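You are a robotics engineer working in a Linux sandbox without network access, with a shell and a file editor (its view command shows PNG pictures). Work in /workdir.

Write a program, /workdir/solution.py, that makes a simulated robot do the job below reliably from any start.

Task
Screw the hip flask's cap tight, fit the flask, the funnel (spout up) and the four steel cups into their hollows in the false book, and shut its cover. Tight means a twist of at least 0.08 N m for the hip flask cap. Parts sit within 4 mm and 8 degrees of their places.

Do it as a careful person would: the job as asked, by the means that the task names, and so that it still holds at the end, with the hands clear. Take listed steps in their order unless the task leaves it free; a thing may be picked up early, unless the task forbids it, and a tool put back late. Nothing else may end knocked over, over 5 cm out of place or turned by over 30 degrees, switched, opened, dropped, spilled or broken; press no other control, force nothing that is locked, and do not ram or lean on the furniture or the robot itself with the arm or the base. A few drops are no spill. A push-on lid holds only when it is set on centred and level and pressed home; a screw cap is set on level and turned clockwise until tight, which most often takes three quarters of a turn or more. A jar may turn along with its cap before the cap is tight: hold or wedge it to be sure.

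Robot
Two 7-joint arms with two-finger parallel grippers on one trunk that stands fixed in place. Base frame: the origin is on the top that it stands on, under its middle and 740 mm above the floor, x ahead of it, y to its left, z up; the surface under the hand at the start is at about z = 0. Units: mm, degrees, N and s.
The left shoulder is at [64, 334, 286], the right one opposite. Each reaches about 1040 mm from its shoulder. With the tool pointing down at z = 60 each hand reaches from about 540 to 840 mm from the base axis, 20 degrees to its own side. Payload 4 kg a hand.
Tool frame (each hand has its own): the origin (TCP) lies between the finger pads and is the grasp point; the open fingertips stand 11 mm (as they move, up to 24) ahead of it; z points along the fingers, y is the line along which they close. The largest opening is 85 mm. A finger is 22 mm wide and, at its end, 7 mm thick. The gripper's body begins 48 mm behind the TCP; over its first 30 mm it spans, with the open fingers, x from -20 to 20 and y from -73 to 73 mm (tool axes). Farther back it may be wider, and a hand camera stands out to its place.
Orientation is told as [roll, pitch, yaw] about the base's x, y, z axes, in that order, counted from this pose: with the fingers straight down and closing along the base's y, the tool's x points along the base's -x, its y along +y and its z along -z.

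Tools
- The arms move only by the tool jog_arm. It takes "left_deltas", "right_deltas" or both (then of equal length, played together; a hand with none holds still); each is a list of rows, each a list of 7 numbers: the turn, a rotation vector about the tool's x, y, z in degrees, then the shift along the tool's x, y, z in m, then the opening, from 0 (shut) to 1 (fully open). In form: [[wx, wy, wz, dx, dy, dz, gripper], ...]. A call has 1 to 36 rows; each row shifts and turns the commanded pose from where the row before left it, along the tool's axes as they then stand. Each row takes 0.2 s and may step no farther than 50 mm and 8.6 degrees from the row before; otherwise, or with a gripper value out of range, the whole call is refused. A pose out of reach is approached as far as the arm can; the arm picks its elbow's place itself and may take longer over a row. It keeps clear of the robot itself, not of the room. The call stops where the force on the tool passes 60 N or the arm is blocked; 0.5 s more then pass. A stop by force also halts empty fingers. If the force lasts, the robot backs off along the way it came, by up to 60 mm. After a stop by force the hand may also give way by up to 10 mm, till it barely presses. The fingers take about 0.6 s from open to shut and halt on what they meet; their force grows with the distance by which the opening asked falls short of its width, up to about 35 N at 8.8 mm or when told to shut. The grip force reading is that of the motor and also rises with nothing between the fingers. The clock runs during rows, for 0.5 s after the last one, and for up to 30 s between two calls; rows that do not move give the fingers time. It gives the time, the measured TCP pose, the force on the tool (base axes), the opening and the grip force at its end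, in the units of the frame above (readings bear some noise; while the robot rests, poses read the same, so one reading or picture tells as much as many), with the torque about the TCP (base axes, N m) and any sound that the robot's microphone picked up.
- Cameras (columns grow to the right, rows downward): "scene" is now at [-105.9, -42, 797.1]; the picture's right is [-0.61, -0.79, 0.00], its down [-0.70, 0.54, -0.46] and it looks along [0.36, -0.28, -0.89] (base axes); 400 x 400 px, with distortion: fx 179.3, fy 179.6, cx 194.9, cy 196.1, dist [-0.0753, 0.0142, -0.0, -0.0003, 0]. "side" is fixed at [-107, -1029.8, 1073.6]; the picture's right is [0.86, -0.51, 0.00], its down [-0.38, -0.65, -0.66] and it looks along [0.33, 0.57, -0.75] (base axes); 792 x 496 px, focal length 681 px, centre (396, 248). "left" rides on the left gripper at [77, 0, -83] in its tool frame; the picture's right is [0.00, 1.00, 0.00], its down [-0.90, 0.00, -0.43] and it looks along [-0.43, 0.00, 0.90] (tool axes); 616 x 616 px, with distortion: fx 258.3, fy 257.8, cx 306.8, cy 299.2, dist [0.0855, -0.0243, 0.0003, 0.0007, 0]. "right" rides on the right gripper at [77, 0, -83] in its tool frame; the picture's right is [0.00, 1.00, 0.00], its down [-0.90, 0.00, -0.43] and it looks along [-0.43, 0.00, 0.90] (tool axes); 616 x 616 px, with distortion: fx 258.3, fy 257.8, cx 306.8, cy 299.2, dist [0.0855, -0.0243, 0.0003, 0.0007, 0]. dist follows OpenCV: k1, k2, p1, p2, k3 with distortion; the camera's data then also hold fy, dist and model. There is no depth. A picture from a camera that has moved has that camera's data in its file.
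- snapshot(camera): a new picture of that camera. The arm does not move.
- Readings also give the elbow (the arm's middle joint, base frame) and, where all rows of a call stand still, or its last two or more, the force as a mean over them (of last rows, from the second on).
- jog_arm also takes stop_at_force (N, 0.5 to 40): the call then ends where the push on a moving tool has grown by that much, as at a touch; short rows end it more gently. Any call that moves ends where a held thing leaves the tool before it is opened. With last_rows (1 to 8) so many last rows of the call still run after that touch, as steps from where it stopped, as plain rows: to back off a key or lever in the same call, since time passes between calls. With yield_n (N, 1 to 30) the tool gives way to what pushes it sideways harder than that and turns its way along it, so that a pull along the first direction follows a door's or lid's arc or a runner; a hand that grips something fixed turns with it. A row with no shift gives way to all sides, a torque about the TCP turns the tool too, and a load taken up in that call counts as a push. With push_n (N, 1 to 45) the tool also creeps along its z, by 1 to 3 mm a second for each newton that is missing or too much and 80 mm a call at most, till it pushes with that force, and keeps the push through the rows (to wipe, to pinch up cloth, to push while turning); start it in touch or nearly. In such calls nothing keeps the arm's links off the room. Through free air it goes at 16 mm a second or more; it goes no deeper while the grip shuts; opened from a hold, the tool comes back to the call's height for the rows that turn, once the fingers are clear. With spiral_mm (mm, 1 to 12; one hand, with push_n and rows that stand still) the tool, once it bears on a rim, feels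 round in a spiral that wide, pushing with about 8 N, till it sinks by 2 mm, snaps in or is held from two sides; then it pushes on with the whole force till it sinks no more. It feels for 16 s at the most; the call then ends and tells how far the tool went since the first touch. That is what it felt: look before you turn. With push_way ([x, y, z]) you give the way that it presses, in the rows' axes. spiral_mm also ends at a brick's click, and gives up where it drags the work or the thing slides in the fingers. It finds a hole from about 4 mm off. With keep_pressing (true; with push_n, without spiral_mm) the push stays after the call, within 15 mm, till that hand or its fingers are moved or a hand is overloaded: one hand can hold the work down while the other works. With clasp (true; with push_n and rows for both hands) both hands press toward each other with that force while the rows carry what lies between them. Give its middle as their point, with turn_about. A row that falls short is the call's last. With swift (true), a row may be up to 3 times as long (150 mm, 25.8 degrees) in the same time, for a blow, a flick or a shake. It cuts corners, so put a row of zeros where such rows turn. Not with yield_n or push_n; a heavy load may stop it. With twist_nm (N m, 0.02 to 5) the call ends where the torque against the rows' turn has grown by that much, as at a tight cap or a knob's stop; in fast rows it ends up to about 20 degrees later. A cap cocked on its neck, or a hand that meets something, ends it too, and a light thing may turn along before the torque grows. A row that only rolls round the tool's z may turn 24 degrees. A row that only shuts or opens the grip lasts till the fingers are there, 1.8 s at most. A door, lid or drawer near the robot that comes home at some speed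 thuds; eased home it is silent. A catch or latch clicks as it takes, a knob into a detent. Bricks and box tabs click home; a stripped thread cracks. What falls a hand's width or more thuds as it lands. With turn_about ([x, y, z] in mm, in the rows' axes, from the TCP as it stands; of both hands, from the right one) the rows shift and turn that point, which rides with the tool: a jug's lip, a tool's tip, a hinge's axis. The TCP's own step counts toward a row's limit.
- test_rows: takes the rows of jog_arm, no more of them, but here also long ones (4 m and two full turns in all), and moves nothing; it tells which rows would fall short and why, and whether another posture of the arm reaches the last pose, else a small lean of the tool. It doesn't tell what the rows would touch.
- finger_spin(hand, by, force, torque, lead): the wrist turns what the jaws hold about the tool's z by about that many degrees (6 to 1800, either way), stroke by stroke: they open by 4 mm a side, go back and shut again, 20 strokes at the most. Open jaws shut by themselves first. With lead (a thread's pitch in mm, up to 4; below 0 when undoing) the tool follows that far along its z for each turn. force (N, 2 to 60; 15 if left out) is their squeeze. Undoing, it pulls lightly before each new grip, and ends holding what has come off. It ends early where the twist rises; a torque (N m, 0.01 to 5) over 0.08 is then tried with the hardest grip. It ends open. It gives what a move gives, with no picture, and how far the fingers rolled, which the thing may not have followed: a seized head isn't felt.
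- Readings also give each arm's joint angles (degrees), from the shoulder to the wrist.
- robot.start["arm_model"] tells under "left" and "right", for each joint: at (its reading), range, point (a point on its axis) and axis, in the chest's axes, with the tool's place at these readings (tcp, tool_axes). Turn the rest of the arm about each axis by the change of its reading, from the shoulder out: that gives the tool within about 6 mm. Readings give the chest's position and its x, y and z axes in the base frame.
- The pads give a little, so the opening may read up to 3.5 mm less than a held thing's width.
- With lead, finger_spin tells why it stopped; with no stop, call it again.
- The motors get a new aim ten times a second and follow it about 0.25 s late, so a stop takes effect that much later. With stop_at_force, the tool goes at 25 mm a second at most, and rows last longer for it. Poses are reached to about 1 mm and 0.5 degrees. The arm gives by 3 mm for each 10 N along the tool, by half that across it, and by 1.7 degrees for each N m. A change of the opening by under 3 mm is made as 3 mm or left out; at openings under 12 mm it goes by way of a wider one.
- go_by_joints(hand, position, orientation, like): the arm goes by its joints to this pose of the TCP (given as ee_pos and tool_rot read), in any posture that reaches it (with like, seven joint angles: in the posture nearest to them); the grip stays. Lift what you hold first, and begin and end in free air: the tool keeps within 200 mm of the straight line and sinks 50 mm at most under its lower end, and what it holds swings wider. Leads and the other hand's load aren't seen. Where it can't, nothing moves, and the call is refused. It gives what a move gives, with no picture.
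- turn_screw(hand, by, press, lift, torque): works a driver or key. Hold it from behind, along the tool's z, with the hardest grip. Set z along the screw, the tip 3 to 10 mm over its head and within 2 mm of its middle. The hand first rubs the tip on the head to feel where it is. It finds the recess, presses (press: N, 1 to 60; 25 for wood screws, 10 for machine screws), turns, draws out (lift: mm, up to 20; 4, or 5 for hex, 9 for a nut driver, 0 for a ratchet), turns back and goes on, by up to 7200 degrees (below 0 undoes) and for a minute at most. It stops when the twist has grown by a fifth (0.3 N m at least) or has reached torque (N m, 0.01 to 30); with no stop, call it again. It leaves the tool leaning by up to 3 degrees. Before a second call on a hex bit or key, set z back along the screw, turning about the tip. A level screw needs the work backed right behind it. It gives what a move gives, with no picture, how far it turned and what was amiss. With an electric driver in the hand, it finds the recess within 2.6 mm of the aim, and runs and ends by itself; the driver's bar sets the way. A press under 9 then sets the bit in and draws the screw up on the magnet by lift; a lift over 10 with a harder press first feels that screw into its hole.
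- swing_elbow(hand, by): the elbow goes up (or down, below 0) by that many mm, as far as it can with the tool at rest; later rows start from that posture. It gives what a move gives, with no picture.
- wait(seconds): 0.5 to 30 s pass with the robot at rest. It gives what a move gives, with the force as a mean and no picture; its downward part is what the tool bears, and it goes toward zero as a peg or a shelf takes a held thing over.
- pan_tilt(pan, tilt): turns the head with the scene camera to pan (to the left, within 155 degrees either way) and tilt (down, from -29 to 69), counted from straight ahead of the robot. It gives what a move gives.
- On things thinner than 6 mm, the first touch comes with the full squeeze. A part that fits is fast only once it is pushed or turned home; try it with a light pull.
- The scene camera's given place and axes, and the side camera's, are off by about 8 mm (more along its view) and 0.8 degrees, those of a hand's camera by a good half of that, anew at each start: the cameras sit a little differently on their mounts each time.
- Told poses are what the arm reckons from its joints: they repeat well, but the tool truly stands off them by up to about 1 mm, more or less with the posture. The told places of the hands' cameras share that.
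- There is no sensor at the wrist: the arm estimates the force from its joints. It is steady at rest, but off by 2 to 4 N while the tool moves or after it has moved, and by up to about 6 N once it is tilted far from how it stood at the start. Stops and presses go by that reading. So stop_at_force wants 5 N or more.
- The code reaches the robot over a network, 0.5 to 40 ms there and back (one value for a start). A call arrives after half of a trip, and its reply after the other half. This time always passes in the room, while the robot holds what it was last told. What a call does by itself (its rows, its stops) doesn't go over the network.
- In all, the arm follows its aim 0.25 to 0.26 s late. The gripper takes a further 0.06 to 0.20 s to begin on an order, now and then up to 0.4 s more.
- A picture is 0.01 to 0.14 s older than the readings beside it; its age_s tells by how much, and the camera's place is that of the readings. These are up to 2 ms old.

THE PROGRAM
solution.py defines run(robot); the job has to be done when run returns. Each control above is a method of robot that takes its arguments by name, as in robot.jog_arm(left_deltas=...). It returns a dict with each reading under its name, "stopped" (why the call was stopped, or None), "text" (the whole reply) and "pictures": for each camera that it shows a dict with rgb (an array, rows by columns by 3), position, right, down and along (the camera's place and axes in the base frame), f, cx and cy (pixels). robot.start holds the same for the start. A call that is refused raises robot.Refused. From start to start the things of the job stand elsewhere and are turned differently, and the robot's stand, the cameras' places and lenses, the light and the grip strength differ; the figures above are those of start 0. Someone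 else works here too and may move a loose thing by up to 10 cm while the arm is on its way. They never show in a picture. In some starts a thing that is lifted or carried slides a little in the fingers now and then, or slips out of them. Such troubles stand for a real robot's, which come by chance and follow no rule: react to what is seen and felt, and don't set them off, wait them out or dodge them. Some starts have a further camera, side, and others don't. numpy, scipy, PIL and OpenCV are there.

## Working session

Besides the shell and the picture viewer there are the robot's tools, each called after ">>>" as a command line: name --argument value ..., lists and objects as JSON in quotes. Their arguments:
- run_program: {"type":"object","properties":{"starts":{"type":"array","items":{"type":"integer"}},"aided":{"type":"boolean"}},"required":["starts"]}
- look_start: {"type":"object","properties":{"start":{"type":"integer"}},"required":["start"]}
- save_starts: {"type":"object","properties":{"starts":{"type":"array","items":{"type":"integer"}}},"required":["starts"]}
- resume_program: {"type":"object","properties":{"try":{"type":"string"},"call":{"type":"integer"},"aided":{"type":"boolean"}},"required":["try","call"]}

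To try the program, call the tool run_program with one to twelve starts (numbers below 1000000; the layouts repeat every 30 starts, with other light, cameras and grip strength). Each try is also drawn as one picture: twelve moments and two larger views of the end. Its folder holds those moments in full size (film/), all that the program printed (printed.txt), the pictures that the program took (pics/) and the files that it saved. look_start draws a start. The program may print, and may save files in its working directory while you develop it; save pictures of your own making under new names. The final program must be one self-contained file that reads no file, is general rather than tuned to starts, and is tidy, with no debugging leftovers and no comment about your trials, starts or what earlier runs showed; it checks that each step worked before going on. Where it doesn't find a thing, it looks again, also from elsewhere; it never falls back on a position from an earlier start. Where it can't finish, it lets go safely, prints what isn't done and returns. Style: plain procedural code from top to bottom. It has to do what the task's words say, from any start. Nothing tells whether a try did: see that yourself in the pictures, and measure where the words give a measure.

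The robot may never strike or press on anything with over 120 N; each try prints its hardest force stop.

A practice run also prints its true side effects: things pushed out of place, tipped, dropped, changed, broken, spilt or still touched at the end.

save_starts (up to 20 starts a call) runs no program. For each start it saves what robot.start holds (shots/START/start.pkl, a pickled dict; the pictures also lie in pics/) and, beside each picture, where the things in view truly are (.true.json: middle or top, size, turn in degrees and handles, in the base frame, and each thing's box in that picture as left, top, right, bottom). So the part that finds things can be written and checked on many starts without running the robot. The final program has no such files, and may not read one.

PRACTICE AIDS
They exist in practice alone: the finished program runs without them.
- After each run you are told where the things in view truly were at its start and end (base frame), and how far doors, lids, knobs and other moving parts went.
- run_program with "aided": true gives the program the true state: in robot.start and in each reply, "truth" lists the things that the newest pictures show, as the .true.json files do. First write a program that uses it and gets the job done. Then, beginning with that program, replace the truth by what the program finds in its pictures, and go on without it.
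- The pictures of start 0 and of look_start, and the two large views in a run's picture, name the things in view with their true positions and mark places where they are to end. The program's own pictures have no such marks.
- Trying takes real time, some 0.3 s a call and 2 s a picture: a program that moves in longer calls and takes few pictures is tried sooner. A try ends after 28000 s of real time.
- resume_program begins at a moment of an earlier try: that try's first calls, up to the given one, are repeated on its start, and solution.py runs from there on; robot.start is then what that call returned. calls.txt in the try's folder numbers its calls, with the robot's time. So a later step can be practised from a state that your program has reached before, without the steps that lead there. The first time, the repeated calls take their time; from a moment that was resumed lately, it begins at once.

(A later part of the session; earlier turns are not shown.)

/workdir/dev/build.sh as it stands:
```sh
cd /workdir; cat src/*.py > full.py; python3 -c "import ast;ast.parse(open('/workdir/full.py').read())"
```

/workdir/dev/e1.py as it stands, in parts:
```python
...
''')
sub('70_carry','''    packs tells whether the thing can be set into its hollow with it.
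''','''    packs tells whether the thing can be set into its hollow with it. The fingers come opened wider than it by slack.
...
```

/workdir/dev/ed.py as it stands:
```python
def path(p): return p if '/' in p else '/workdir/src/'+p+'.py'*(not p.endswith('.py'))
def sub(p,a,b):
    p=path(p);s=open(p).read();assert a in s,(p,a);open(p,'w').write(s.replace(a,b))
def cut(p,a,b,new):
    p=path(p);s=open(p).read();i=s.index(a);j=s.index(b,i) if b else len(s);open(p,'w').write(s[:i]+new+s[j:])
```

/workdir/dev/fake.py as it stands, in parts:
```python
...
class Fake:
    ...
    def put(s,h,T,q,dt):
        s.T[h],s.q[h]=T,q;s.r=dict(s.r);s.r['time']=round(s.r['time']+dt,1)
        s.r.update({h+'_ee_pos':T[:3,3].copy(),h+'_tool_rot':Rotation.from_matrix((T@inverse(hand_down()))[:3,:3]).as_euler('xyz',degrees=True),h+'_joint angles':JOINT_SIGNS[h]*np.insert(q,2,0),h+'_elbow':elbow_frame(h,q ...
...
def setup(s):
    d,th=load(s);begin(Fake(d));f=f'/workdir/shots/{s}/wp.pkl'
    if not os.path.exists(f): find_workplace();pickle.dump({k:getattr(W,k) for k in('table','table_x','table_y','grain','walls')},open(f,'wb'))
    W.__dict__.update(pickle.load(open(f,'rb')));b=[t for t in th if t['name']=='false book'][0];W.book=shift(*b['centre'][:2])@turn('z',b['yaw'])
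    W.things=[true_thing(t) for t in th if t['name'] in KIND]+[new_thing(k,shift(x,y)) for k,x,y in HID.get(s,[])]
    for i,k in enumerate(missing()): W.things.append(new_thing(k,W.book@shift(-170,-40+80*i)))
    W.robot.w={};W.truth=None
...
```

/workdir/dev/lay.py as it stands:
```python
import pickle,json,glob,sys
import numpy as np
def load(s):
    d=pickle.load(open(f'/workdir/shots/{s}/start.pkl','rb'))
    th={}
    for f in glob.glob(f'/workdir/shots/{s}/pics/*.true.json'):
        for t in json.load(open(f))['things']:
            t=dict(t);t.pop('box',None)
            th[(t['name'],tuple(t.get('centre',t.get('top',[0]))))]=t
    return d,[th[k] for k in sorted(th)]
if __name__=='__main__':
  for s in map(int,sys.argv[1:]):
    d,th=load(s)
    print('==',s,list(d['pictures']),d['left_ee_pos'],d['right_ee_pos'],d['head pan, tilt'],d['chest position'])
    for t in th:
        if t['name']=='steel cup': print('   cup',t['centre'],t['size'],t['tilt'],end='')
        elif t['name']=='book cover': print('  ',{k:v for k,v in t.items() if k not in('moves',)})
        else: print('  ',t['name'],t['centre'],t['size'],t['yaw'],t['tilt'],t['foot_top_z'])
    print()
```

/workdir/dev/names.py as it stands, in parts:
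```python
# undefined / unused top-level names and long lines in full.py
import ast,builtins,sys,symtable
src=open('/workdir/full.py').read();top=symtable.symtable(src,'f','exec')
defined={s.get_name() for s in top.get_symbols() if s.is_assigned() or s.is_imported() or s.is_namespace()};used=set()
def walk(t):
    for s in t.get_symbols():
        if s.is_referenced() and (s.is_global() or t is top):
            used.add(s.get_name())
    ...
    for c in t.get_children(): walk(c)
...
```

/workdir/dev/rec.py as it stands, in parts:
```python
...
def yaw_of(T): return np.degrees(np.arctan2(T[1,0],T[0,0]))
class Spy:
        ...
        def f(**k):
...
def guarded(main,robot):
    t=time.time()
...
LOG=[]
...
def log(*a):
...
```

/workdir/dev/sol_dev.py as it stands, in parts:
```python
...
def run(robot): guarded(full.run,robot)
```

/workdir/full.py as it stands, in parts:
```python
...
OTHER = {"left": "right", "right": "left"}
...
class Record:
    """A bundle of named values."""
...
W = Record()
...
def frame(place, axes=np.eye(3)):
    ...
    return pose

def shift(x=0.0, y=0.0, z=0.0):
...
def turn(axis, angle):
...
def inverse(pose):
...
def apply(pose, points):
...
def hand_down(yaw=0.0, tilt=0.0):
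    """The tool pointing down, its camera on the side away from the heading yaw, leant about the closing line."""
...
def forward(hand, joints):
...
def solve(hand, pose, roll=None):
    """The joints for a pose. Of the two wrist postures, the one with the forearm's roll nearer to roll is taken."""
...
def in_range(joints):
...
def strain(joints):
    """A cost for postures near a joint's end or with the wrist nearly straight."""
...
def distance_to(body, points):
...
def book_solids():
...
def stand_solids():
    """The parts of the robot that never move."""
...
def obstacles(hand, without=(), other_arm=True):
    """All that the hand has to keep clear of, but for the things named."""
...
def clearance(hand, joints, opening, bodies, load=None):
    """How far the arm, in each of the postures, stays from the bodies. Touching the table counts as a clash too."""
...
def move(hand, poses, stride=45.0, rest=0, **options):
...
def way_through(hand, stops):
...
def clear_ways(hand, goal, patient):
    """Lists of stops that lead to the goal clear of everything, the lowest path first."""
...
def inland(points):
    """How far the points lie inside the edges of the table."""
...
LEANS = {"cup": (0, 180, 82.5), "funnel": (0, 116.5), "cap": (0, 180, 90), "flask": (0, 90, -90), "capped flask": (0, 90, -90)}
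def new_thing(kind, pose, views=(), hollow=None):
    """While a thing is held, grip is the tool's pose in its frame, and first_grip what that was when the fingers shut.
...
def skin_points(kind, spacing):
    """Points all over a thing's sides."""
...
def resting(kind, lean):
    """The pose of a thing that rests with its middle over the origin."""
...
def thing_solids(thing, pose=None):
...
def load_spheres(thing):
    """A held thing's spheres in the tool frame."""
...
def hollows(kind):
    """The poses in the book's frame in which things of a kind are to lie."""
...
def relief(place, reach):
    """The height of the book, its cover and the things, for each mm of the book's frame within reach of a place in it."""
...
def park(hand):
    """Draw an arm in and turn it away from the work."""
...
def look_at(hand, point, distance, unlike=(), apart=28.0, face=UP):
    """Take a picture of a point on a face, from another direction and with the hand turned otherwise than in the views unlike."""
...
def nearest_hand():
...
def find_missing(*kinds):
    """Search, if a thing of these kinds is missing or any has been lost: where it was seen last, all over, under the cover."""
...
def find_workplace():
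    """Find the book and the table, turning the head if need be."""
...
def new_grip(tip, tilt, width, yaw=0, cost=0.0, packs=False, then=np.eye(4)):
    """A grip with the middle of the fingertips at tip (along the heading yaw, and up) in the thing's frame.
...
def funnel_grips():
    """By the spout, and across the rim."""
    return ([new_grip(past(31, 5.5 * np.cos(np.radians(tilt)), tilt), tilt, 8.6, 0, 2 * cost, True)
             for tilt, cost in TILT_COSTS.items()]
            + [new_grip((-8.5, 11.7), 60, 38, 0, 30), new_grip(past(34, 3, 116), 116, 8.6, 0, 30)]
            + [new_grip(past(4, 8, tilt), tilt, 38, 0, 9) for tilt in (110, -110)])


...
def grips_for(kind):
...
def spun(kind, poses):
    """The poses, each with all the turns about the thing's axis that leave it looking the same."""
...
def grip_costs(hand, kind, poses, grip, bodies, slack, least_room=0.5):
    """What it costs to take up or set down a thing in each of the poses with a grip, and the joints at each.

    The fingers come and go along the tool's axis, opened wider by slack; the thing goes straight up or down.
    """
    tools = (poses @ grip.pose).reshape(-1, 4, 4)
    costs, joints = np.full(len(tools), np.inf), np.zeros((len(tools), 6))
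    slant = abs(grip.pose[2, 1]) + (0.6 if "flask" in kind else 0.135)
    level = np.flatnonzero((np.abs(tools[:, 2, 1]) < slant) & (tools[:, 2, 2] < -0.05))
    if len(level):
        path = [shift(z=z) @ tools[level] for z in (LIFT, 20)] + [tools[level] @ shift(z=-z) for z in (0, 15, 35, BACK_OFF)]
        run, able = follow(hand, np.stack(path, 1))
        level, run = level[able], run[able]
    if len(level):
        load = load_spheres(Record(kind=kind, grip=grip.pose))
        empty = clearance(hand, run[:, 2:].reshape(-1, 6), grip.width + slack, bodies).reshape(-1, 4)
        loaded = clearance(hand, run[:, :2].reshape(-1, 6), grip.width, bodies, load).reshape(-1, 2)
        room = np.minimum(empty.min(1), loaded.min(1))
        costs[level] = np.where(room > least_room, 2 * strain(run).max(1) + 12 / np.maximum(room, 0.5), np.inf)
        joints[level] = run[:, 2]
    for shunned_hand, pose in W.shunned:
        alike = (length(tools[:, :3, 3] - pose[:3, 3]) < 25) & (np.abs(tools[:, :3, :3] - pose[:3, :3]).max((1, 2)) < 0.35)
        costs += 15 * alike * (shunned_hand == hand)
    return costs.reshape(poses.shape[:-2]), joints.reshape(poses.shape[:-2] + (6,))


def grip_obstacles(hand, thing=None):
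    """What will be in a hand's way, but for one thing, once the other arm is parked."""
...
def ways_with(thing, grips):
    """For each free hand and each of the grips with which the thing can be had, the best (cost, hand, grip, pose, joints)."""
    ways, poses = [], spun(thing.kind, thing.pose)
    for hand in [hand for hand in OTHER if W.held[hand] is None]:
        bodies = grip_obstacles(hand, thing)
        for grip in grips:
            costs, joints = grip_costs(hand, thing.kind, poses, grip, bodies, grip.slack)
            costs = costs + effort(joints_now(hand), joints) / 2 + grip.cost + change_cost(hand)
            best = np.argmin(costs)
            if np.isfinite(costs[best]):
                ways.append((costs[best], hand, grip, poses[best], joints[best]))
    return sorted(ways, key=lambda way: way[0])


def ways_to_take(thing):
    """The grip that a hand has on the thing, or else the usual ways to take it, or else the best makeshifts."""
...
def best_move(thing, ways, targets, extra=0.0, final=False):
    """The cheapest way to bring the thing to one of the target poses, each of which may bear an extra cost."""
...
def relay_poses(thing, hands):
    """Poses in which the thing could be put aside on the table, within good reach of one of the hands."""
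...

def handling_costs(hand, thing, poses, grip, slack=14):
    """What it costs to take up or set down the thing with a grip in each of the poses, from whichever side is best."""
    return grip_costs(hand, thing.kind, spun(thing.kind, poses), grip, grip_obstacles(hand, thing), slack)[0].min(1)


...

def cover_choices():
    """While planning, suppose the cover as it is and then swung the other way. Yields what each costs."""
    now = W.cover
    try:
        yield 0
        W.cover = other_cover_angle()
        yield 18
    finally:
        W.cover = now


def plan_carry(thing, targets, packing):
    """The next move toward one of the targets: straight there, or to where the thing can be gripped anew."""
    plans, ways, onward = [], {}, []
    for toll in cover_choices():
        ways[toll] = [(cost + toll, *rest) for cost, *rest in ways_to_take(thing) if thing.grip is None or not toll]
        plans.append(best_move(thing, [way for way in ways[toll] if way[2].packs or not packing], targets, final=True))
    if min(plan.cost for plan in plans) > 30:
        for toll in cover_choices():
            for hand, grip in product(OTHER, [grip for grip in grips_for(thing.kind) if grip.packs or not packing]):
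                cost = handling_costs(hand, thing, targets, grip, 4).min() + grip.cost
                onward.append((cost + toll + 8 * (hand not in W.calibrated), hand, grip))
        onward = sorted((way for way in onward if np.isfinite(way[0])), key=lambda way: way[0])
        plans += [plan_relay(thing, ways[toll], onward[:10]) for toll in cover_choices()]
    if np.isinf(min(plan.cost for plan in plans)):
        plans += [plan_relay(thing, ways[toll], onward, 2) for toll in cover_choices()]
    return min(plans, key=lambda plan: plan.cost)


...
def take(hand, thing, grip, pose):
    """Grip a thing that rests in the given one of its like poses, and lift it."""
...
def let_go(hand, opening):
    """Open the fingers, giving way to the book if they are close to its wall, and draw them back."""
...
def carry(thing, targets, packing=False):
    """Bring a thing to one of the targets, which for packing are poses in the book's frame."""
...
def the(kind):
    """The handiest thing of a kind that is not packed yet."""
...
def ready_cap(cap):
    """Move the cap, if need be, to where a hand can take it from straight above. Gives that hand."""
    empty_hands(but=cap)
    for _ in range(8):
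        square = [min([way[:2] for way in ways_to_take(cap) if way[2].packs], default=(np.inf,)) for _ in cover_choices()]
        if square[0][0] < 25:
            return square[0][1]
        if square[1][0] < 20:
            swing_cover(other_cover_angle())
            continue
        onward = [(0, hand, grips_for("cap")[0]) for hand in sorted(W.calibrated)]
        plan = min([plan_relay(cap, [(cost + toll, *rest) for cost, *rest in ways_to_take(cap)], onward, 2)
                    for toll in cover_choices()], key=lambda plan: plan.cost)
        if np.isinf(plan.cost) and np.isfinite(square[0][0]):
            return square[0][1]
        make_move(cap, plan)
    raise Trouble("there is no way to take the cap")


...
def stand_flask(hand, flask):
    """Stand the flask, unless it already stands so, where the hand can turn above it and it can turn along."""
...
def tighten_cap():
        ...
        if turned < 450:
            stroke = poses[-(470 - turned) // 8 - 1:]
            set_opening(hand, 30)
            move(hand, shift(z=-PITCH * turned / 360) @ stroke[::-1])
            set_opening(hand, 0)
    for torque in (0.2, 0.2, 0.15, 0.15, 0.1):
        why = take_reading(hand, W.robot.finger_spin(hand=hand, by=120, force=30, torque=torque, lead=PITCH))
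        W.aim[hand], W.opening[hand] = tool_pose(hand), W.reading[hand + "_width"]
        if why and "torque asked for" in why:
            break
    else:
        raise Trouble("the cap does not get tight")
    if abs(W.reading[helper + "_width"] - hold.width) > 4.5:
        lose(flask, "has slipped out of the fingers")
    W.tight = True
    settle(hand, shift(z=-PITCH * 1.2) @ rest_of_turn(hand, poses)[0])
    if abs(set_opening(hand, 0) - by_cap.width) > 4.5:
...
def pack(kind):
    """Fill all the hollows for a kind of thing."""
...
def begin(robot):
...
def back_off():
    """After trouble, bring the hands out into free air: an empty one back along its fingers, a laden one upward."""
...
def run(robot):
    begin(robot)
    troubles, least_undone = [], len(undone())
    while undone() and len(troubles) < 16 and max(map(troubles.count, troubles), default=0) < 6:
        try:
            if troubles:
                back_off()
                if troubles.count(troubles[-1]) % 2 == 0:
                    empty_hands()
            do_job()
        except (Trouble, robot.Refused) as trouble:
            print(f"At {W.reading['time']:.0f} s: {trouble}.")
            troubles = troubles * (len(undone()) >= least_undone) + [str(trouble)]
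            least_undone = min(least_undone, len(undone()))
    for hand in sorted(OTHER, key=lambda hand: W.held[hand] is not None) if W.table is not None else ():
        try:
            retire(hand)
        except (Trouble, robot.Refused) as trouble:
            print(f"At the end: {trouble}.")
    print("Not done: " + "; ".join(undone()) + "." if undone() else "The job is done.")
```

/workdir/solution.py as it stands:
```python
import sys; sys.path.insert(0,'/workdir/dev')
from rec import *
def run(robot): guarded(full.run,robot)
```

```bash
cd /workdir/dev && cat > e3.py <<'E'
from ed import *
cut('70_carry','def handling_costs(','def cover_choices(','''def handling_costs(hand, thing, poses, grip, bodies, slack=14):
    """What it costs to take up or set down the thing with a grip in each of the poses, from whichever side is best."""
    return grip_costs(hand, thing.kind, spun(thing.kind, poses), grip, bodies, slack)[0].min(1)


def plan_relay(thing, ways, onward, further=0):
    """A move to where the thing can be had in one of the onward ways, after up to further more such moves.

    Each onward way is a cost, a hand, a grip and the obstacles that there will be then.
    """
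    if not ways or not onward:
        return Record(cost=np.inf)
    hands = sorted({way[1] for way in onward + ways * further})
    poses = np.vstack([relay_poses(thing, [hand]) for hand in hands]) if further else relay_poses(thing, hands)
    costs = np.min([cost + handling_costs(hand, thing, poses, grip, bodies) for cost, hand, grip, bodies in onward], 0)
    moves = [handling_costs(hand, thing, poses, grip, grip_obstacles(hand, thing)) + grip.cost / 2
             for hand in hands for grip in grips_for(thing.kind) if further]
    for _ in range(further):
        costs = np.min([costs] + [at_poses + np.min(at_poses + costs) + 60 for at_poses in moves], 0)
    return best_move(thing, ways, poses, costs + 25)


''')
sub('70_carry','''                cost = handling_costs(hand, thing, targets, grip, 4).min() + grip.cost
                onward.append((cost + toll + 8 * (hand not in W.calibrated), hand, grip))
''','''                bodies = grip_obstacles(hand, thing)
                cost = handling_costs(hand, thing, targets, grip, bodies, 4).min() + grip.cost
                onward.append((cost + toll + 8 * (hand not in W.calibrated), hand, grip, bodies))
''')
sub('80_cap','''[(0, hand, grips_for("cap")[0]) for hand''','''[(0, hand, grips_for("cap")[0], grip_obstacles(hand, cap)) for hand''')
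E
python e3.py; sh build.sh; python names.py; cat fake.py f1.py; cat ../src/75_cover.py
```

```text
unused [] lines 2420 long 0
# kinematic stand-in for the robot, to exercise the planners on all layouts
import off,os,rec
from rec import *
from off import load
from lay import load
class Fake:
    class Refused(Exception): pass
    def __init__(s,d): s.start=d;s.r={k:v for k,v in d.items() if k!='pictures'};s.r['stopped']=None;s.T={};s.q={}
    def jog_arm(s,**k):
        h='left' if 'left_deltas' in k else 'right';T=s.T.get(h,tool_pose(h));q=s.q.get(h,solve(h,T))
        for r in k[h+'_deltas']:
            assert length(np.array(r[:3]))<=8.6 and length(np.array(r[3:6]))<=.05 and 0<=r[6]<=1,r
            T=T@nudge(np.r_[np.array(r[3:6])*1000,r[:3]]);q=solve(h,T,q[3])
        s.put(h,T,q,len(k[h+'_deltas'])*.2+.5);s.r[h+'_width']=max(r[6]*85,getattr(s,'w',{}).get(h,0));return s.r
    def put(s,h,T,q,dt):
        s.T[h],s.q[h]=T,q;s.r=dict(s.r);s.r['time']=round(s.r['time']+dt,1)
        s.r.update({h+'_ee_pos':T[:3,3].copy(),h+'_tool_rot':Rotation.from_matrix((T@inverse(hand_down()))[:3,:3]).as_euler('xyz',degrees=True),h+'_joint angles':JOINT_SIGNS[h]*np.insert(q,2,0),h+'_elbow':elbow_frame(h,q)[:3,3]})
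    def go_by_joints(s,hand,like,**k):
        q=np.delete(JOINT_SIGNS[hand]*like,2);s.put(hand,forward(hand,q),q,2.5);return s.r
    def test_rows(s,**k): return {'text':''}
HID={16:[('cup',265,-557),('funnel',191,-469)]}
exec(open('/workdir/dev/hid.py').read()) if os.path.exists('/workdir/dev/hid.py') else 0
def setup(s):
    d,th=load(s);begin(Fake(d));f=f'/workdir/shots/{s}/wp.pkl'
    if not os.path.exists(f): find_workplace();pickle.dump({k:getattr(W,k) for k in('table','table_x','table_y','grain','walls')},open(f,'wb'))
    W.__dict__.update(pickle.load(open(f,'rb')));b=[t for t in th if t['name']=='false book'][0];W.book=shift(*b['centre'][:2])@turn('z',b['yaw'])
    W.things=[true_thing(t) for t in th if t['name'] in KIND]+[new_thing(k,shift(x,y)) for k,x,y in HID.get(s,[])]
    for i,k in enumerate(missing()): W.things.append(new_thing(k,W.book@shift(-170,-40+80*i)))
    W.robot.w={};W.truth=None
def cal(h):
    V=[]
    for _ in range(3): V.append(look_at(h,apply(W.book,(0,0,25)),270,V))
    W.calibrated.add(h)
full.calibrate=cal
def cc(h): W.cover_known=True
full.check_cover=cc
full.look=lambda h:Record(name=h,tool=tool_pose(h),told=tool_pose(h)@frame(CAMERA_PLACE))
full.check_resting=lambda h,t,*a:None;full.check_held=lambda h:None;full.fit_book=lambda v,b,*a:(b,0,0)
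_take,_let=full.take,full.let_go
def tk(h,t,g,p,*a): W.robot.w[h]=g.width;return _take(h,t,g,p,*a)
def lg(h,o): W.robot.w[h]=0;return _let(h,o)
full.take,full.let_go=tk,lg
from fake import *
full.screens_near=lambda p,v,*a:{v[0]:[]};full.refine=lambda k,p,*a:(p,1)
full.print=lambda *a:0;full.measure_book=lambda v:(W.book,99,1);full.flask_below=lambda f,*a:f.pose
_m=full.meeting
def mt(h,f):
    r=_m(h,f);W.robot.w[OTHER[h]]=r[1].width;return r
full.meeting=mt
for s in (map(int,sys.argv[2:]) if sys.argv[2:] else range(int(sys.argv[1]),30,2)):
    LOG.clear();t=time.time();res='ok'
    try:
        setup(s);use(min(OTHER,key=lambda h:length(W.shoulder[h]-W.book[:3,3])));flask,cap=the('flask'),the('cap')
        h=ready_cap(cap)
        stand_flask(h,flask);set_cap_on(h,flask,cap);W.things=[x for x in W.things if x is not cap];W.parts=['capped flask']+PARTS[2:];flask.kind='capped flask'
        flask.pose=flask.pose@turn('z',s*37);note_grip(h,flask,grips_for(flask.kind)[0],inverse(flask.pose)@tool_pose(h));move(h,[shift(z=60)@W.aim[h]])
        hold=full.hold_body(h,flask);full.let_go(OTHER[h],hold.width+24)
        for k in('capped flask','funnel','cup'): pack(k)
        full.swing_cover(COVER_AJAR)
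    except Trouble as e: res='FAIL '+str(e)+' '+str([f.name for f in traceback.extract_tb(e.__traceback__) if f.name!='g'][1:])
    o=[]
    for l in LOG:
        w=l.split()
        if w[1]=='take' and w[2]!='TROUBLE': o.append(w[2][0].upper()+{'flask':'F','capped':'G','cap':'c','funnel':'N','cup':'u'}[w[3]]+w[w.index('tilt')+1])
        if w[1]=='meeting' and w[2]!='TROUBLE': o.append('M'+w[w.index('tilt')-1]+w[w.index('tilt')+1]+w[w.index('tilt')+2])
        if w[1]=='swing_cover': o.append('cov'+w[3])
        if w[1]=='detour': o.append('~'+w[2])
        if w[1]=='BYJOINTS' or 'NONE' in w: o.append(w[1])
    print(s,f"{W.reading['time']:.0f}s cpu{time.time()-t:.0f} MB{resource.getrusage(0).ru_maxrss//1024}",' '.join(o),res,flush=True)
    if sys.argv[1]=='v': print('\n'.join(LOG))
# ---------------------------------------------------------------- the cover

FORK_OPENING = 40.0


def other_cover_angle():
    """The cover stays put wide open, and by the friction of its hinge also upright."""
    return COVER_UPRIGHT if W.cover > 120 else COVER_OPEN


def fork_poses(start, end, place, heading, swivel, steepness, flip):
    """Tool poses in which the open fingers, astride an edge of the cover, swing it from one angle to another.

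    The edge's place and outward heading are in the cover's frame. The finger on the cover's lower side bears it.
    """
    angle = np.linspace(start, end, int(abs(end - start) / 4) + 2)
    bearing = np.interp(angle, (74, 88) if end < start else (97, 112), (1, -1))
    angle, bearing = np.r_[start, angle, end], np.r_[0.3 * bearing[0] * (start > 120), bearing, bearing[-1] * (end < 20)]
    lean = np.interp(angle, (3.5, 90, 90 + 1300 / steepness), (52, 28 - steepness, -steepness))
    swivel = swivel - 0.45 * heading * np.sin(np.radians(angle))
    depth = np.interp(angle, (3.5, 5, 8, 12), (5, 6, 10, 14)) - 9 * np.abs(np.sin(np.radians(swivel)))
    edge = cover_frame(angle) @ shift(*place) @ turn("z", heading) @ turn("y", -lean)
    tips = edge @ shift(-depth, 0, bearing * (FORK_OPENING / 2 - 2)) @ turn("z", swivel)
    poses = tips @ pointing((0, 0, 0), (-1, 0, 0), (0, 0, flip)) @ shift(z=-fingertip(FORK_OPENING))
    if end < 20:
        poses[-1] = frame(9 * (W.book @ turn("z", heading))[:3, 0]) @ poses[-1]
    return np.array([poses[0] @ shift(z=-45), *poses, poses[-1] @ shift(z=-45)])


def plan_swing(end):
    """Ways to swing the cover to an angle, as (cost, hand, poses, first posture), the best first."""
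    edges = [((COVER_WIDTH, y), 0) for y in (-85, -40, 40, 85)] + [((155, 122 * side), 90 * side) for side in (-1, 1)]
    plans = []
    for hand in OTHER:
        bodies = [body for body in grip_obstacles(hand) if body.name not in ("book", "cover")]
        for (place, heading), swivel, steepness, flip in product(edges, (-40, -20, 0, 20, 40), (28, 42), (-1, 1)):
            poses = fork_poses(W.cover, end, place, heading, swivel, steepness, flip)
            joints, able = follow(hand, poses)
            if able:
                room = clearance(hand, joints, FORK_OPENING, bodies).min()
                cost = effort(joints_now(hand), joints[0]) + 3 * strain(joints).max()
                cost += (abs(swivel) + 3 * steepness) / 10 + abs(heading) / 45
                if room > 4:
                    plans.append((cost + 40 / room + change_cost(hand), hand, poses, joints[0]))
    return sorted(plans, key=lambda plan: plan[0])


def cover_angle(views):
    """The angle at which the cover's red border fits the pictures best, and the share of it that does."""
    points, inward = polygon_edge([(40, -122), (COVER_WIDTH, -122), (COVER_WIDTH, 122), (40, 122)], 0, 6)
    points, inward = points[inward[:, 0] < 0.5], inward[inward[:, 0] < 0.5]
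    angles = np.arange(0, COVER_OPEN + 0.1, 0.25)
    border, ahead, outside = (apply(cover_frame(angles), points + 1.5 * inward + step)
                              for step in (0, np.cross(UP, inward), -inward))
    found, count = 0, 12
    for view in views:
        red = cv2.GaussianBlur(colours(view) @ np.float32([0, -1, 2]), (0, 0), 0.7)
        red = np.clip((red - np.median(red[view.blind == 0])) / 0.15 - 1, 0, 1)
        pixels, normals = edge_normals(view, border, ahead - border, outside - border)
        beside = pixels + normals * (2 + 5 * view.focal[0] / length(border - eye(view)))[..., None]
        shows = in_sight(view, border, [body for body in view.screens if body.name not in ("book", "cover")])
        shows &= np.abs(unit(apply(inverse(cover_frame(angles)), eye(view))[:, ::2])[:, 1:]) > 0.15
        found, count = found + np.sum((sample(red, pixels) - sample(red, beside)) * shows, 1), count + shows.sum(1)
    return angles[np.argmax(found / count)], np.max(found / count)


def check_cover(hand):
    """Measure the angle at which the cover now stands."""
    views, face = [], cover_frame(W.cover)[:3, 2] * (1 if W.cover < 80 else -1)
    for _ in range(4):
        views.append(look_at(hand, apply(cover_frame(W.cover), (110, 0, 0)) + 6 * face, 280, views, face=face))
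        angle, share = cover_angle(views)
        if share > 0.4 and (len(views) > 1 or abs(angle - W.cover) < 5):
            W.cover, W.cover_known = angle, True
            if angle > 80:
                look_at(hand, apply(W.book, (0, 0, INSERT_TOP)), 240)
            return
    book = find_book(views)
    if book is not None:
        note_book(book)
    if book is not None or W.cover > 20:
        raise Trouble("the cover is not to be seen")
    W.cover_known = True


def swing_cover(end):
    empty_hands()
    for _, hand, poses, first in plan_swing(end)[:10]:
        use(hand)
        set_opening(hand, FORK_OPENING)
        if try_travel(hand, first) and robot_accepts(hand, poses[1:]):
            W.cover_known = False
            move(hand, poses[1:3], 12)
            move(hand, poses[3:-4], 14)
            W.cover = end
            move(hand, poses[-4:-1], 3, rest=1)
            move(hand, poses[-1:], 20)
            return check_cover(hand)
    if end > 20 or W.cover < 120:
        raise Trouble("no hand can swing the cover")
    swing_cover(COVER_UPRIGHT)
    return swing_cover(end)


def press_cover(hand, force):
    """Press the cover home with the shut fingers. Gives the height at which they found it."""
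    y, yaw, tilt = combinations((0, -60, 60), np.arange(0, 360, 30), (0, -15, 15, -30, 30))
    poses = W.book @ shift(60, y, 95) @ hand_down(yaw, tilt) @ shift(z=-fingertip(0))
    poses = poses[follow(hand, shift(z=[0, -50])[None] @ poses[:, None])[1]]
    set_opening(hand, 0)
    joints, costs = posture_costs(hand, poses)
    pose = poses[go_to_best(hand, joints, costs + angle_between(poses[:, :3, 2], -UP) / 4, "over the cover")]
    jog(hand, [shift(z=-46 - 0.35 * force) @ pose], 4, stop_at_force=force)
    height = apply(tool_pose(hand), [(x, 0, fingertip(0)) for x in (-11, 11)])[:, 2].min()
    move(hand, [pose], 12)
    return height


def shut_cover():
    if W.cover > 20:
        swing_cover(COVER_AJAR)
    hand = nearest_hand()
    use(hand)
    for force in (10, 40):
        gap = press_cover(hand, force) - HINGE[2] - 2
        if gap < 2.5:
            W.cover, W.shut = 0.0, True
            return
        if gap > 12:
            break
    raise Trouble("the cover does not shut")
```

```bash
cd /workdir/dev && cat > fz.py <<'E'
# planner fuzz with drops: fz.py first last step [v]
from fake import *
full.screens_near=lambda p,v,*a:{v[0]:[]};full.refine=lambda k,p,*a:(p,1)
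OUT=[];full.print=lambda *a:OUT.append(a[0]);full.measure_book=lambda v:(W.book,99,1);full.flask_below=lambda f,*a:f.pose
_m=full.meeting
def mt(h,f):
    r=_m(h,f);W.robot.w[OTHER[h]]=r[1].width;return r
full.meeting=mt;_begin=full.begin;full.inspect_book=lambda:None
def fs(s,hand,**k): s.r=dict(s.r);return dict(s.r,stopped='torque asked for')
Fake.finger_spin=fs
LOST=[];_lose=full.lose
def lose(t,why): LOST.append(new_thing(t.kind,t.pose));_lose(t,why)
full.lose=lose
def fm(*k):
    if LOST or not W.calibrated:
        h=nearest_hand();W.things+=LOST;LOST.clear();W.last_seen=[];full.use(h);look_at(h,W.book[:3,3],250)
full.find_missing=fm
_travel=full.travel
def land(t,p):
    for i in range(200):
        lean=dice.choice(LEANS[t.kind]);T=turn('z',dice.uniform(0,360))@resting(t.kind,lean);q=p[:2]+dice.normal(0,25+i/2,2);T=shift(*q)@T
        b=apply(inverse(W.book),(*q,0));P=apply(T,skin_points(t.kind,2))
        if abs(b[0])<77 and abs(b[1])<110:
            Q=apply(inverse(W.book),P)-b;h=relief(b,80);z=(h[tuple((Q[:,:2]*.97+80).round().astype(int).T)]-Q[:,2]).max()
            if abs(h[80,80]-z)<1.5 and z<20: return shift(z=z)@T,f'{lean}@book{np.int32(b[:2])}'
        elif inland(np.r_[q,0])>12 and min(distance_to(x,P).min() for x in book_solids()+stand_solids()+W.walls+[y for o in W.things if o is not t for y in thing_solids(o)])>0:
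            return T,f'{lean}@{np.int32(q)}b{np.int32(b[:2])}'
def travel(h,goal):
    t=W.held[h]
    if t is not None and dice.random()<.25 and sum('DROP' in o for o in OUT)<3 and in_range(goal):
        stops=next(clear_ways(h,goal,True),None)
        if stops:
            way=way_through(h,stops);q=way[dice.integers(len(way))];T=forward(h,q);W.robot.put(h,T,q,2);W.robot.w[h]=0;W.reading=W.robot.r;W.aim[h]=T
            r=land(t,T[:3,3])
            if r: t.pose=r[0];OUT.append(f'DROP {t.kind} {r[1]}');log(OUT[-1]);full.lose(t,'slipped')
            W.robot.w[h]=W.grip[h].width
    _travel(h,goal)
full.travel=travel
for s in range(*map(int,sys.argv[1:4])):
    LOG.clear();OUT.clear();LOST.clear();t=time.time();dice=np.random.default_rng(s)
    full.begin=_begin;setup(s%30);full.begin=lambda r:None
    try: full.run(W.robot)
    except Exception: OUT.append('CRASH '+traceback.format_exc()[-500:])
    ok=OUT[-1]=='The job is done.';other=[o.split(': ',1)[-1] for o in OUT if 'slipped' not in o and 'DROP' not in o and 'done' not in o]
    print(s,f"{W.reading['time']:.0f}s cpu{time.time()-t:.0f} takes{sum(' take ' in l for l in LOG)}",'ok' if ok else 'FAIL',
          [o[5:] for o in OUT if 'DROP' in o] if other or not ok else sum('DROP' in o for o in OUT),{o:other.count(o) for o in other} or '',flush=True)
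    if sys.argv[4:]: print('\n'.join(l for l in LOG if 'go_by' not in l))
E
export OMP_NUM_THREADS=1 OPENBLAS_NUM_THREADS=1; (python fz.py 0 60 2 > /tmp/fa 2>&1 & python fz.py 1 60 2 > /tmp/fb 2>&1; wait) & sleep 560; sort -n /tmp/fa /tmp/fb
```

```text
0 263s cpu199 takes9 FAIL ['capped flask 0@[ 609 -356]b[-234 -269]', 'funnel 116.5@[ 140 -495]b[-23 172]'] {'the funnel lies where no hand can get it.': 6}
1 406s cpu59 takes15 ok 3 
2 506s cpu84 takes17 ok ['capped flask 90@[ 562 -352]b[346 105]', 'cup 180.0@[ 348 -239]b[119  22]', 'cup 180.0@[ 476 -280]b[235  90]'] {'there is no place where both hands reach the flask.': 2}
3 321s cpu22 takes12 ok 2 
4 336s cpu29 takes12 ok 1 
5 401s cpu32 takes15 ok 3 
6 342s cpu42 takes12 ok 1 
7 404s cpu61 takes14 ok 1 
8 317s cpu22 takes12 ok 2 
9 302s cpu21 takes11 ok 1 
10 419s cpu33 takes12 ok 1 
11 528s cpu85 takes17 ok 3 
12 334s cpu30 takes13 ok 3 
13 180s cpu40 takes6 FAIL ['funnel 0.0@book[ 7 91]'] {'the funnel lies where no hand can get it.': 6}
14 371s cpu42 takes10 ok 0 
15 354s cpu27 takes11 ok 1 
16 338s cpu32 takes13 ok 3 
17 206s cpu199 takes8 FAIL ['capped flask 90@[ 347 -525]b[212 136]', 'capped flask 0@[ 716 -454]b[-75 379]', 'funnel 116.5@[ 315 -410]b[143  39]'] {'the funnel lies where no hand can get it.': 6}
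```

```bash
cd /workdir/dev && pkill -f fz.py; sort -n /tmp/fa /tmp/fb | tail -n +19; cat > t24.py <<'E'
from fake import *
setup(17);W.calibrated=set(OTHER);full.park('left')
t=the('funnel')
for yaw in range(0,360,60):
    t.pose=shift(315,-410)@turn('z',yaw)@resting('funnel',116.5)
    w=ways_to_take(t);print(yaw,[(round(c),h,g.tilt,g.width,g.slack) for c,h,g,*_ in w][:6])
    p=full.plan_carry(t,W.book@np.array(hollows('funnel')),True);print(LOG[-1])
poses=relay_poses(t,['right'])
for g in grips_for('funnel'):
    c=handling_costs('right',t,poses,g,grip_obstacles('right',t));up=poses[:,2,2]>.9;print(g.tilt,g.width,c[up].min(),c[~up].min())
E
python t24.py
```

```text
18 522s cpu73 takes16 ok 3 
19 349s cpu29 takes12 ok 1 
21 439s cpu52 takes14 ok 3 
0 []
10.0 plan_carry NONE  MB 86
60 [(53, 'left', 110, 38, 8), (53, 'left', -110, 38, 8), (56, 'left', 110, 38, 8), (56, 'left', -110, 38, 8)]
10.0 plan_carry NONE (23s)
120 []
10.0 plan_carry NONE 
180 [(22, 'right', -110, 38, 14), (23, 'right', 110, 38, 14), (41, 'right', 116, 8.6, 14)]
10.0 plan_carry NONE (24s)
240 []
10.0 plan_carry NONE 
300 []
10.0 plan_carry NONE 
0 8.6 0.2 inf
15 8.6 0.2 inf
-15 8.6 0.2 inf
30 8.6 0.2 inf
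-30 8.6 0.2 inf
45 8.6 0.2 inf
-45 8.6 0.2 inf
60 38 0.2 inf
116 8.6 inf 0.2
110 38 inf 0.2
-110 38 inf 0.2
```

```bash
cd /workdir/dev && python - <<'E'
from ed import *
sub('70_carry','new_grip((-8.5, 11.7), 60, 38, 0, 30)','new_grip((-5.3, 11.2), 58, 38, 0, 30)')
sub('70_carry','''    The fingers come and go along the tool's axis, opened wider by slack; the thing goes straight up or down.
''','''    The fingers come and go along the tool's axis, opened wider by slack. The thing goes straight up or down, and may
    brush what it lay against.
''')
sub('70_carry','''load = load_spheres(Record(kind=kind, grip=grip.pose))''','''load = load_spheres(Record(kind=kind, grip=grip.pose)) - (0, 0, 0, 2.5)''')
E
sh build.sh; cat > t24.py <<'E'
from fake import *
setup(17);W.calibrated=set(OTHER);full.park('left')
for k in ('funnel','cup','cap','flask','capped flask'):
    t=the(k.split()[-1]);t.kind=k;p=relay_poses(t,['right'])[::40,:3,3]*(1,1,0);out={}
    for g in grips_for(k):
        ok=tuple(l for l in LEANS[k] if np.isfinite(handling_costs('right',t,(frame(p)[:,None]@turn('z',np.arange(0,360,30))@resting(k,l)).reshape(-1,4,4),g,grip_obstacles('right',t)).min()))
        out.setdefault(ok,[]).append(f'{g.tilt}/{g.width}')
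    print(k,out)
E
python t24.py
```

```text
funnel {(0,): ['0/8.6', '15/8.6', '-15/8.6', '30/8.6', '-30/8.6', '45/8.6', '-45/8.6', '58/38'], (116.5,): ['116/8.6', '110/38', '-110/38']}
cup {(0,): ['0/37', '15/37', '30/37', '0/6', '0/6'], (0, 82.5): ['-15/37', '-30/37', '45/37', '-45/37', '60/37', '60/37'], (82.5,): ['85/37', '-85/37', '105/37', '120/33', '80/35', '90/37', '90/37'], (180, 82.5): ['135/33'], (180,): ['-135/33', '180/33']}
cap {(0,): ['0/18.5', '15/18.5', '-15/18.5', '30/18.5', '-30/18.5', '45/18.5', '-45/18.5', '0/18.5'], (0, 90): ['45/18.5', '60/18.5', '-45/18.5'], (90,): ['90/18.5', '120/18.5', '-60/18.5', '-90/18.5', '90/15', '90/15', '90/15', '90/15'], (180, 90): ['-120/18.5'], (180,): ['180/18.5', '180/18.5']}
flask {(0,): ['0/58', '15/58', '-15/58', '30/58', '-30/58', '45/58', '-45/58', '60/58', '0/20', '15/20', '30/20'], (0, -90): ['-15/20', '-30/20', '45/20', '-45/20', '45/20', '-45/20', '60/20', '-60/20', '75/20'], (-90,): ['-75/20'], (90,): ['90/58', '-90/58', '-84/58', '96/58', '-96/58', '-78/58', '102/58', '-102/58', '-70/58', '110/58', '-110/58', '120/58', '-120/58'], (0, 90): ['84/58', '78/58', '70/58', '60/58', '-60/58']}
capped flask {(0,): ['0/18.5', '0/58', '15/58', '-15/58', '30/58', '-30/58', '45/58', '-45/58', '60/58'], (0, -90): ['45/20', '-45/20', '60/20', '-60/20', '75/20'], (-90,): ['-75/20'], (90,): ['90/58', '-90/58', '-84/58', '96/58', '-96/58', '-78/58', '102/58', '-102/58', '-70/58', '110/58', '-110/58', '120/58', '-120/58'], (0, 90): ['84/58', '78/58', '70/58', '60/58', '-60/58']}
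```

```bash
cd /workdir/dev && python - <<'E'
from ed import *
sub('70_carry','new_grip((-5.3, 11.2), 58, 38, 0, 30)','new_grip((-5.5, 12.3), 69, 38, 0, 30)')
E
sh build.sh; python t24.py | head -1; export OMP_NUM_THREADS=1 OPENBLAS_NUM_THREADS=1; (python fz.py 0 1 1 > /tmp/fa 2>&1 & python fz.py 13 18 4 > /tmp/fb 2>&1; wait); cat /tmp/fa /tmp/fb
```

```text
funnel {(0,): ['0/8.6', '15/8.6', '-15/8.6', '30/8.6', '-30/8.6', '45/8.6', '-45/8.6'], (116.5,): ['69/38', '116/8.6', '110/38', '-110/38']}
0 509s cpu52 takes16 ok 3 
13 395s cpu54 takes16 ok 3 
17 374s cpu46 takes15 ok 3 
```

```bash
cd /workdir/dev && cat > t25.py <<'E'
from fake import *
setup(17);W.calibrated=set(OTHER);full.park('left')
for tilt,tip in ((69,(-5.5,12.3)),(67,(-5.5,12.2)),(65,(-5.5,12)),(63,(-5.5,12))):
    g=new_grip(tip,tilt,38)
    for l in LEANS['funnel']:
        print(tilt,l,[round(float(handling_costs('right',the('funnel'),shift(60+r,-330)@turn('z',np.arange(0,360,30))@resting('funnel',l),g,[]).min()),1) for r in range(300,901,50)])
E
python t25.py
```

```text
69 0 [inf, 2.6, 1.7, 1.4, 0.2, 0.3, 0.2, 0.2, 0.2, 0.2, 0.2, 0.2, 0.2]
69 116.5 [0.2, 0.2, 0.2, 0.2, 0.2, 0.2, 0.2, 0.2, 0.2, 0.2, 0.2, 0.2, 0.2]
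67 0 [inf, 2.9, 1.6, 1.2, 0.2, 0.2, 0.2, 0.2, 0.2, 0.2, 0.2, 0.2, 0.2]
67 116.5 [inf, inf, inf, inf, inf, inf, inf, inf, inf, inf, inf, inf, inf]
65 0 [inf, 3.2, 1.6, 0.9, 0.2, 0.2, 0.2, 0.2, 0.2, 0.2, 0.2, 0.2, 0.2]
65 116.5 [inf, inf, inf, inf, inf, inf, inf, inf, inf, inf, inf, inf, inf]
63 0 [inf, 3.5, 1.6, 0.6, 0.2, 0.2, 0.2, 0.2, 0.2, 0.2, 0.2, 0.2, 0.2]
63 116.5 [inf, inf, inf, inf, inf, inf, inf, inf, inf, inf, inf, inf, inf]
```

```bash
cd /workdir/dev && python - <<'E'
from ed import *
sub('70_carry','new_grip((-5.5, 12.3), 69, 38, 0, 30)','new_grip((-5.5, 12.4), 70, 38, 0, 30)')
E
sh build.sh; cat > sol_rest.py <<'E'
# practice harness: things are laid in odd rests on purpose, to exercise the recovery
import sys; sys.path.insert(0,'/workdir/dev')
from rec import *
def attempt(name,f):
    for i in range(5):
        try:
            if i: full.back_off()
            f();print(name,'OK',W.reading['time']);log('OK',name);return
        except Trouble as e: print(W.reading['time'],e)
    print(name,'FAILED')
def forget(t):
    try: full.lose(t,'x')
    except Trouble: pass
def lay(kind,lean):
    full.find_missing(kind);t=full.the(kind);p=relay_poses(t,[nearest_hand()])[:,:3,3];p=p[::len(p)//20]*(1,1,0)
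    full.carry(t,(frame(p)[:,None]@turn('z',np.arange(0,360,30))@resting(kind,lean)).reshape(-1,4,4));forget(t)
def drop_cap(where):
    full.find_missing('cap');t=full.the('cap');h=full.ready_cap(t)
    if t.grip is None: full.take(h,t,*[w for w in ways_to_take(t) if w[2].packs and w[1]==h][0][2:4])
    T=W.book@shift(*where[:2],where[3])@turn('z',np.arange(0,360,15))@turn('y',where[2])@inverse(t.grip@shift(z=15))[None][:,:,:]
    T=W.book@shift(*where[:2],where[3])@hand_down(np.arange(0,360,15),where[2])@shift(z=-19)
    q=solve(h,shift(z=50)@T);c=np.where(in_range(q)&in_range(solve(h,T)),clearance(h,solve(h,T),28,obstacles(h)).clip(None,8)-strain(q),-99);i=np.argmax(c)
    full.travel(h,q[i]);full.move(h,[T[i]],8,rest=1);full.let_go(h,28);forget(t)
def main(robot):
    begin(robot);find_workplace();full.find_missing('cap');n=int(abs(W.book[0,3]))
    where=eval(open('/workdir/dev/where.txt').read())[int(round(yaw_of(W.book)/20))*20]
    attempt('lay funnel',lambda:lay('funnel',116.5));attempt('pack funnel',lambda:full.pack('funnel'))
    attempt('lay flask',lambda:lay('flask',-90))
    attempt('stand flask',lambda:(full.find_missing('flask'),full.stand_flask(nearest_hand(),full.the('flask'))))
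    attempt('drop cap',lambda:drop_cap(where));attempt('ready cap',lambda:(full.find_missing('cap'),full.ready_cap(full.the('cap'))))
def run(robot): guarded(main,robot)
E
echo "{-60:(47,-27,0,26),160:(66,0,0,30),-40:(47,27,-45,50),180:(-20,-70,-45,50),-180:(-20,-70,-45,50)}" > where.txt; cp sol_rest.py ../solution.py
```

```text
(no output)
```

>>> run_program --starts '[144,146,151,139]' --aided true

```text
start 144: the program ran to its end; ended at 418 s after 293 calls; force stops 0; side effects: none; picture: runs/039_start144/film.png
truly, at the start (base frame, mm): false book middle [332.0, -419.0, 24.0], turned -60.0 degrees; hip flask middle [433.0, -642.0, 53.0], turned -147.0 degrees; small steel funnel middle [473.0, -467.0, 19.0], turned 174.0 degrees; steel cup middle [575.0, -689.0, 18.0], turned -64.0 degrees; steel cup middle [462.0, -737.0, 18.0], turned 13.0 degrees; steel cup middle [255.0, -201.0, 18.0], turned 105.0 degrees; steel cup middle [136.0, -274.0, 18.0], turned -119.0 degrees; hip flask cap middle [585.0, -598.0, 8.0], turned -171.0 degrees; book cover middle [248.0, -273.0, 94.0], turned to 150.0 degrees (shut 0.0, open 150.0)
truly, at the end (base frame, mm): false book middle [332.0, -419.0, 24.0], turned -60.0 degrees; hip flask middle [678.0, -321.0, 53.0], turned -20.0 degrees; small steel funnel middle [383.0, -354.0, 25.0], turned 121.0 degrees; steel cup middle [575.0, -689.0, 18.0], turned -64.0 degrees; steel cup middle [462.0, -737.0, 18.0], turned 13.0 degrees; steel cup middle [255.0, -201.0, 18.0], turned 105.0 degrees; steel cup middle [136.0, -274.0, 18.0], turned -119.0 degrees; hip flask cap middle [395.0, -604.0, 8.0], turned -167.0 degrees; book cover middle [248.0, -273.0, 94.0], turned to 150.0 degrees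 (shut 0.0, open 150.0)
truly, parts that move: book cover turns from 0 (shut) to 150 (open) degrees: 150 at the start, 150 to 150 on the way, 150 at the end
lay funnel OK 151.9
pack funnel OK 254.7
lay flask OK 280.0
stand flask OK 316.1
drop cap OK 336.5
ready cap OK 417.8
real 547 sim 417.8 MB 348

start 146: the program ran to its end; ended at 507 s after 306 calls; force stops 0; side effects: none; picture: runs/039_start146/film.png
truly, at the start (base frame, mm): false book middle [386.0, -358.0, 24.0], turned 160.0 degrees; hip flask middle [500.0, -661.0, 53.0], turned 66.0 degrees; small steel funnel middle [288.0, -543.0, 19.0], turned -2.0 degrees; steel cup middle [496.0, -760.0, 18.0], turned -25.0 degrees; steel cup middle [400.0, -728.0, 18.0], turned -115.0 degrees; steel cup middle [149.0, -308.0, 18.0], turned 72.0 degrees; steel cup middle [51.0, -225.0, 18.0], turned -89.0 degrees; hip flask cap middle [114.0, -443.0, 8.0], turned -152.0 degrees; book cover middle [544.0, -416.0, 94.0], turned to 150.0 degrees (shut 0.0, open 150.0)
truly, at the end (base frame, mm): false book middle [386.0, -358.0, 24.0], turned 160.0 degrees; hip flask middle [386.0, -124.0, 53.0], turned 80.0 degrees; small steel funnel middle [389.0, -441.0, 25.0], turned -60.0 degrees; steel cup middle [496.0, -760.0, 18.0], turned -25.0 degrees; steel cup middle [400.0, -728.0, 18.0], turned -115.0 degrees; steel cup middle [149.0, -308.0, 18.0], turned 72.0 degrees; steel cup middle [51.0, -225.0, 18.0], turned -89.0 degrees; hip flask cap middle [494.0, -160.0, 8.0], turned -121.0 degrees; book cover middle [544.0, -416.0, 94.0], turned to 150.0 degrees (shut 0.0, open 150.0)
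truly, parts that move: book cover turns from 0 (shut) to 150 (open) degrees: 150 at the start, 150 to 150 on the way, 150 at the end
lay funnel OK 171.7
pack funnel OK 273.2
lay flask OK 302.0
stand flask OK 351.6
drop cap OK 402.5
ready cap OK 506.6
real 640 sim 506.6 MB 342

start 151: the program ran to its end; ended at 989 s after 537 calls; force stops 0; side effects: none; picture: runs/039_start151/film.png
truly, at the start (base frame, mm): false book middle [263.0, -226.0, 24.0], turned -43.0 degrees; hip flask middle [300.0, -461.0, 53.0], turned 120.0 degrees; small steel funnel middle [458.0, -560.0, 19.0], turned -47.0 degrees; steel cup middle [448.0, -724.0, 18.0], turned 81.0 degrees; steel cup middle [343.0, -545.0, 18.0], turned -164.0 degrees; steel cup middle [-20.0, -225.0, 18.0], turned -172.0 degrees; steel cup middle [38.0, -149.0, 18.0], turned -93.0 degrees; hip flask cap middle [196.0, -526.0, 8.0], turned 129.0 degrees; book cover middle [140.0, -111.0, 94.0], turned to 150.0 degrees (shut 0.0, open 150.0)
truly, at the end (base frame, mm): false book middle [267.0, -229.0, 24.0], turned -44.0 degrees; hip flask middle [673.0, -317.0, 53.0], turned -20.0 degrees; small steel funnel middle [297.0, -153.0, 25.0], turned -150.0 degrees; steel cup middle [448.0, -724.0, 18.0], turned 81.0 degrees; steel cup middle [343.0, -545.0, 18.0], turned -164.0 degrees; steel cup middle [-20.0, -225.0, 18.0], turned -172.0 degrees; steel cup middle [38.0, -149.0, 18.0], turned -93.0 degrees; hip flask cap middle [497.0, -351.0, 9.0], turned 90.0 degrees; book cover middle [146.0, -113.0, 94.0], turned to 150.0 degrees (shut 0.0, open 150.0)
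truly, parts that move: book cover turns from 0 (shut) to 150 (open) degrees: 150 at the start, 150 to 150 on the way, 150 at the end
143.0 the funnel has slipped out of the fingers
lay funnel OK 361.0
pack funnel OK 507.7
lay flask OK 537.9
stand flask OK 593.8
drop cap OK 647.7
768.8 the cap did not come to lie between the fingers
858.6 the cap did not come to lie between the fingers
ready cap OK 989.3
real 1224 sim 989.3 MB 424

start 139: the program ran to its end; ended at 409 s after 155 calls; force stops 0; side effects: none; picture: runs/039_start139/film.png
truly, at the start (base frame, mm): false book middle [381.0, -234.0, 24.0], turned 173.0 degrees; hip flask middle [152.0, -365.0, 53.0], turned 83.0 degrees; small steel funnel middle [226.0, -414.0, 19.0], turned 13.0 degrees; steel cup middle [298.0, -449.0, 18.0], turned -3.0 degrees; steel cup middle [479.0, -560.0, 18.0], turned 36.0 degrees; steel cup middle [-12.0, -267.0, 18.0], turned -29.0 degrees; steel cup middle [163.0, -98.0, 18.0], turned -147.0 degrees; hip flask cap middle [346.0, -658.0, 8.0], turned 80.0 degrees; book cover middle [548.0, -253.0, 94.0], turned to 150.0 degrees (shut 0.0, open 150.0)
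truly, at the end (base frame, mm): false book middle [381.0, -234.0, 24.0], turned 173.0 degrees; hip flask middle [152.0, -365.0, 53.0], turned 83.0 degrees; small steel funnel middle [740.0, -352.0, 19.0], turned -93.0 degrees; steel cup middle [298.0, -449.0, 18.0], turned -3.0 degrees; steel cup middle [479.0, -560.0, 18.0], turned 36.0 degrees; steel cup middle [-12.0, -267.0, 18.0], turned -29.0 degrees; steel cup middle [163.0, -98.0, 18.0], turned -147.0 degrees; hip flask cap middle [346.0, -658.0, 8.0], turned 80.0 degrees; book cover middle [548.0, -253.0, 94.0], turned to 150.0 degrees (shut 0.0, open 150.0)
truly, parts that move: book cover turns from 0 (shut) to 150 (open) degrees: 150 at the start, 150 to 150 on the way, 150 at the end
lay funnel OK 184.7
253.6 there is no clear way for the right hand
264.1 there is no clear way for the right hand
270.6 the right hand did not get there: right hand out of reach, approached as far as the arm can: row 1 (row 1: joint 4 at its end (1 is at the shoulder); short by 6.0 mm and 0.0 degrees)
272.8 the right hand did not get there: right hand out of reach, approached as far as the arm can: row 2 (row 2: joint 4 at its end (1 is at the shoulder); short by 6.0 mm and 0.0 degrees)
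274.5 there is no clear way for the right hand
pack funnel FAILED
280.7 there is no clear way for the right hand
291.5 there is no clear way for the right hand
302.1 there is no clear way for the right hand
312.2 there is no clear way for the right hand
321.8 there is no clear way for the right hand
lay flask FAILED
328.0 there is no clear way for the right hand
340.9 there is no clear way for the right hand
353.4 there is no clear way for the right hand
366.6 there is no clear way for the right hand
379.7 there is no clear way for the right hand
stand flask FAILED
386.0 there is no clear way for the right hand
391.8 there is no clear way for the right hand
397.5 there is no clear way for the right hand
403.0 there is no clear way for the right hand
408.7 there is no clear way for the right hand
drop cap FAILED
ready cap OK 408.7
real 560 sim 408.7 MB 303
```

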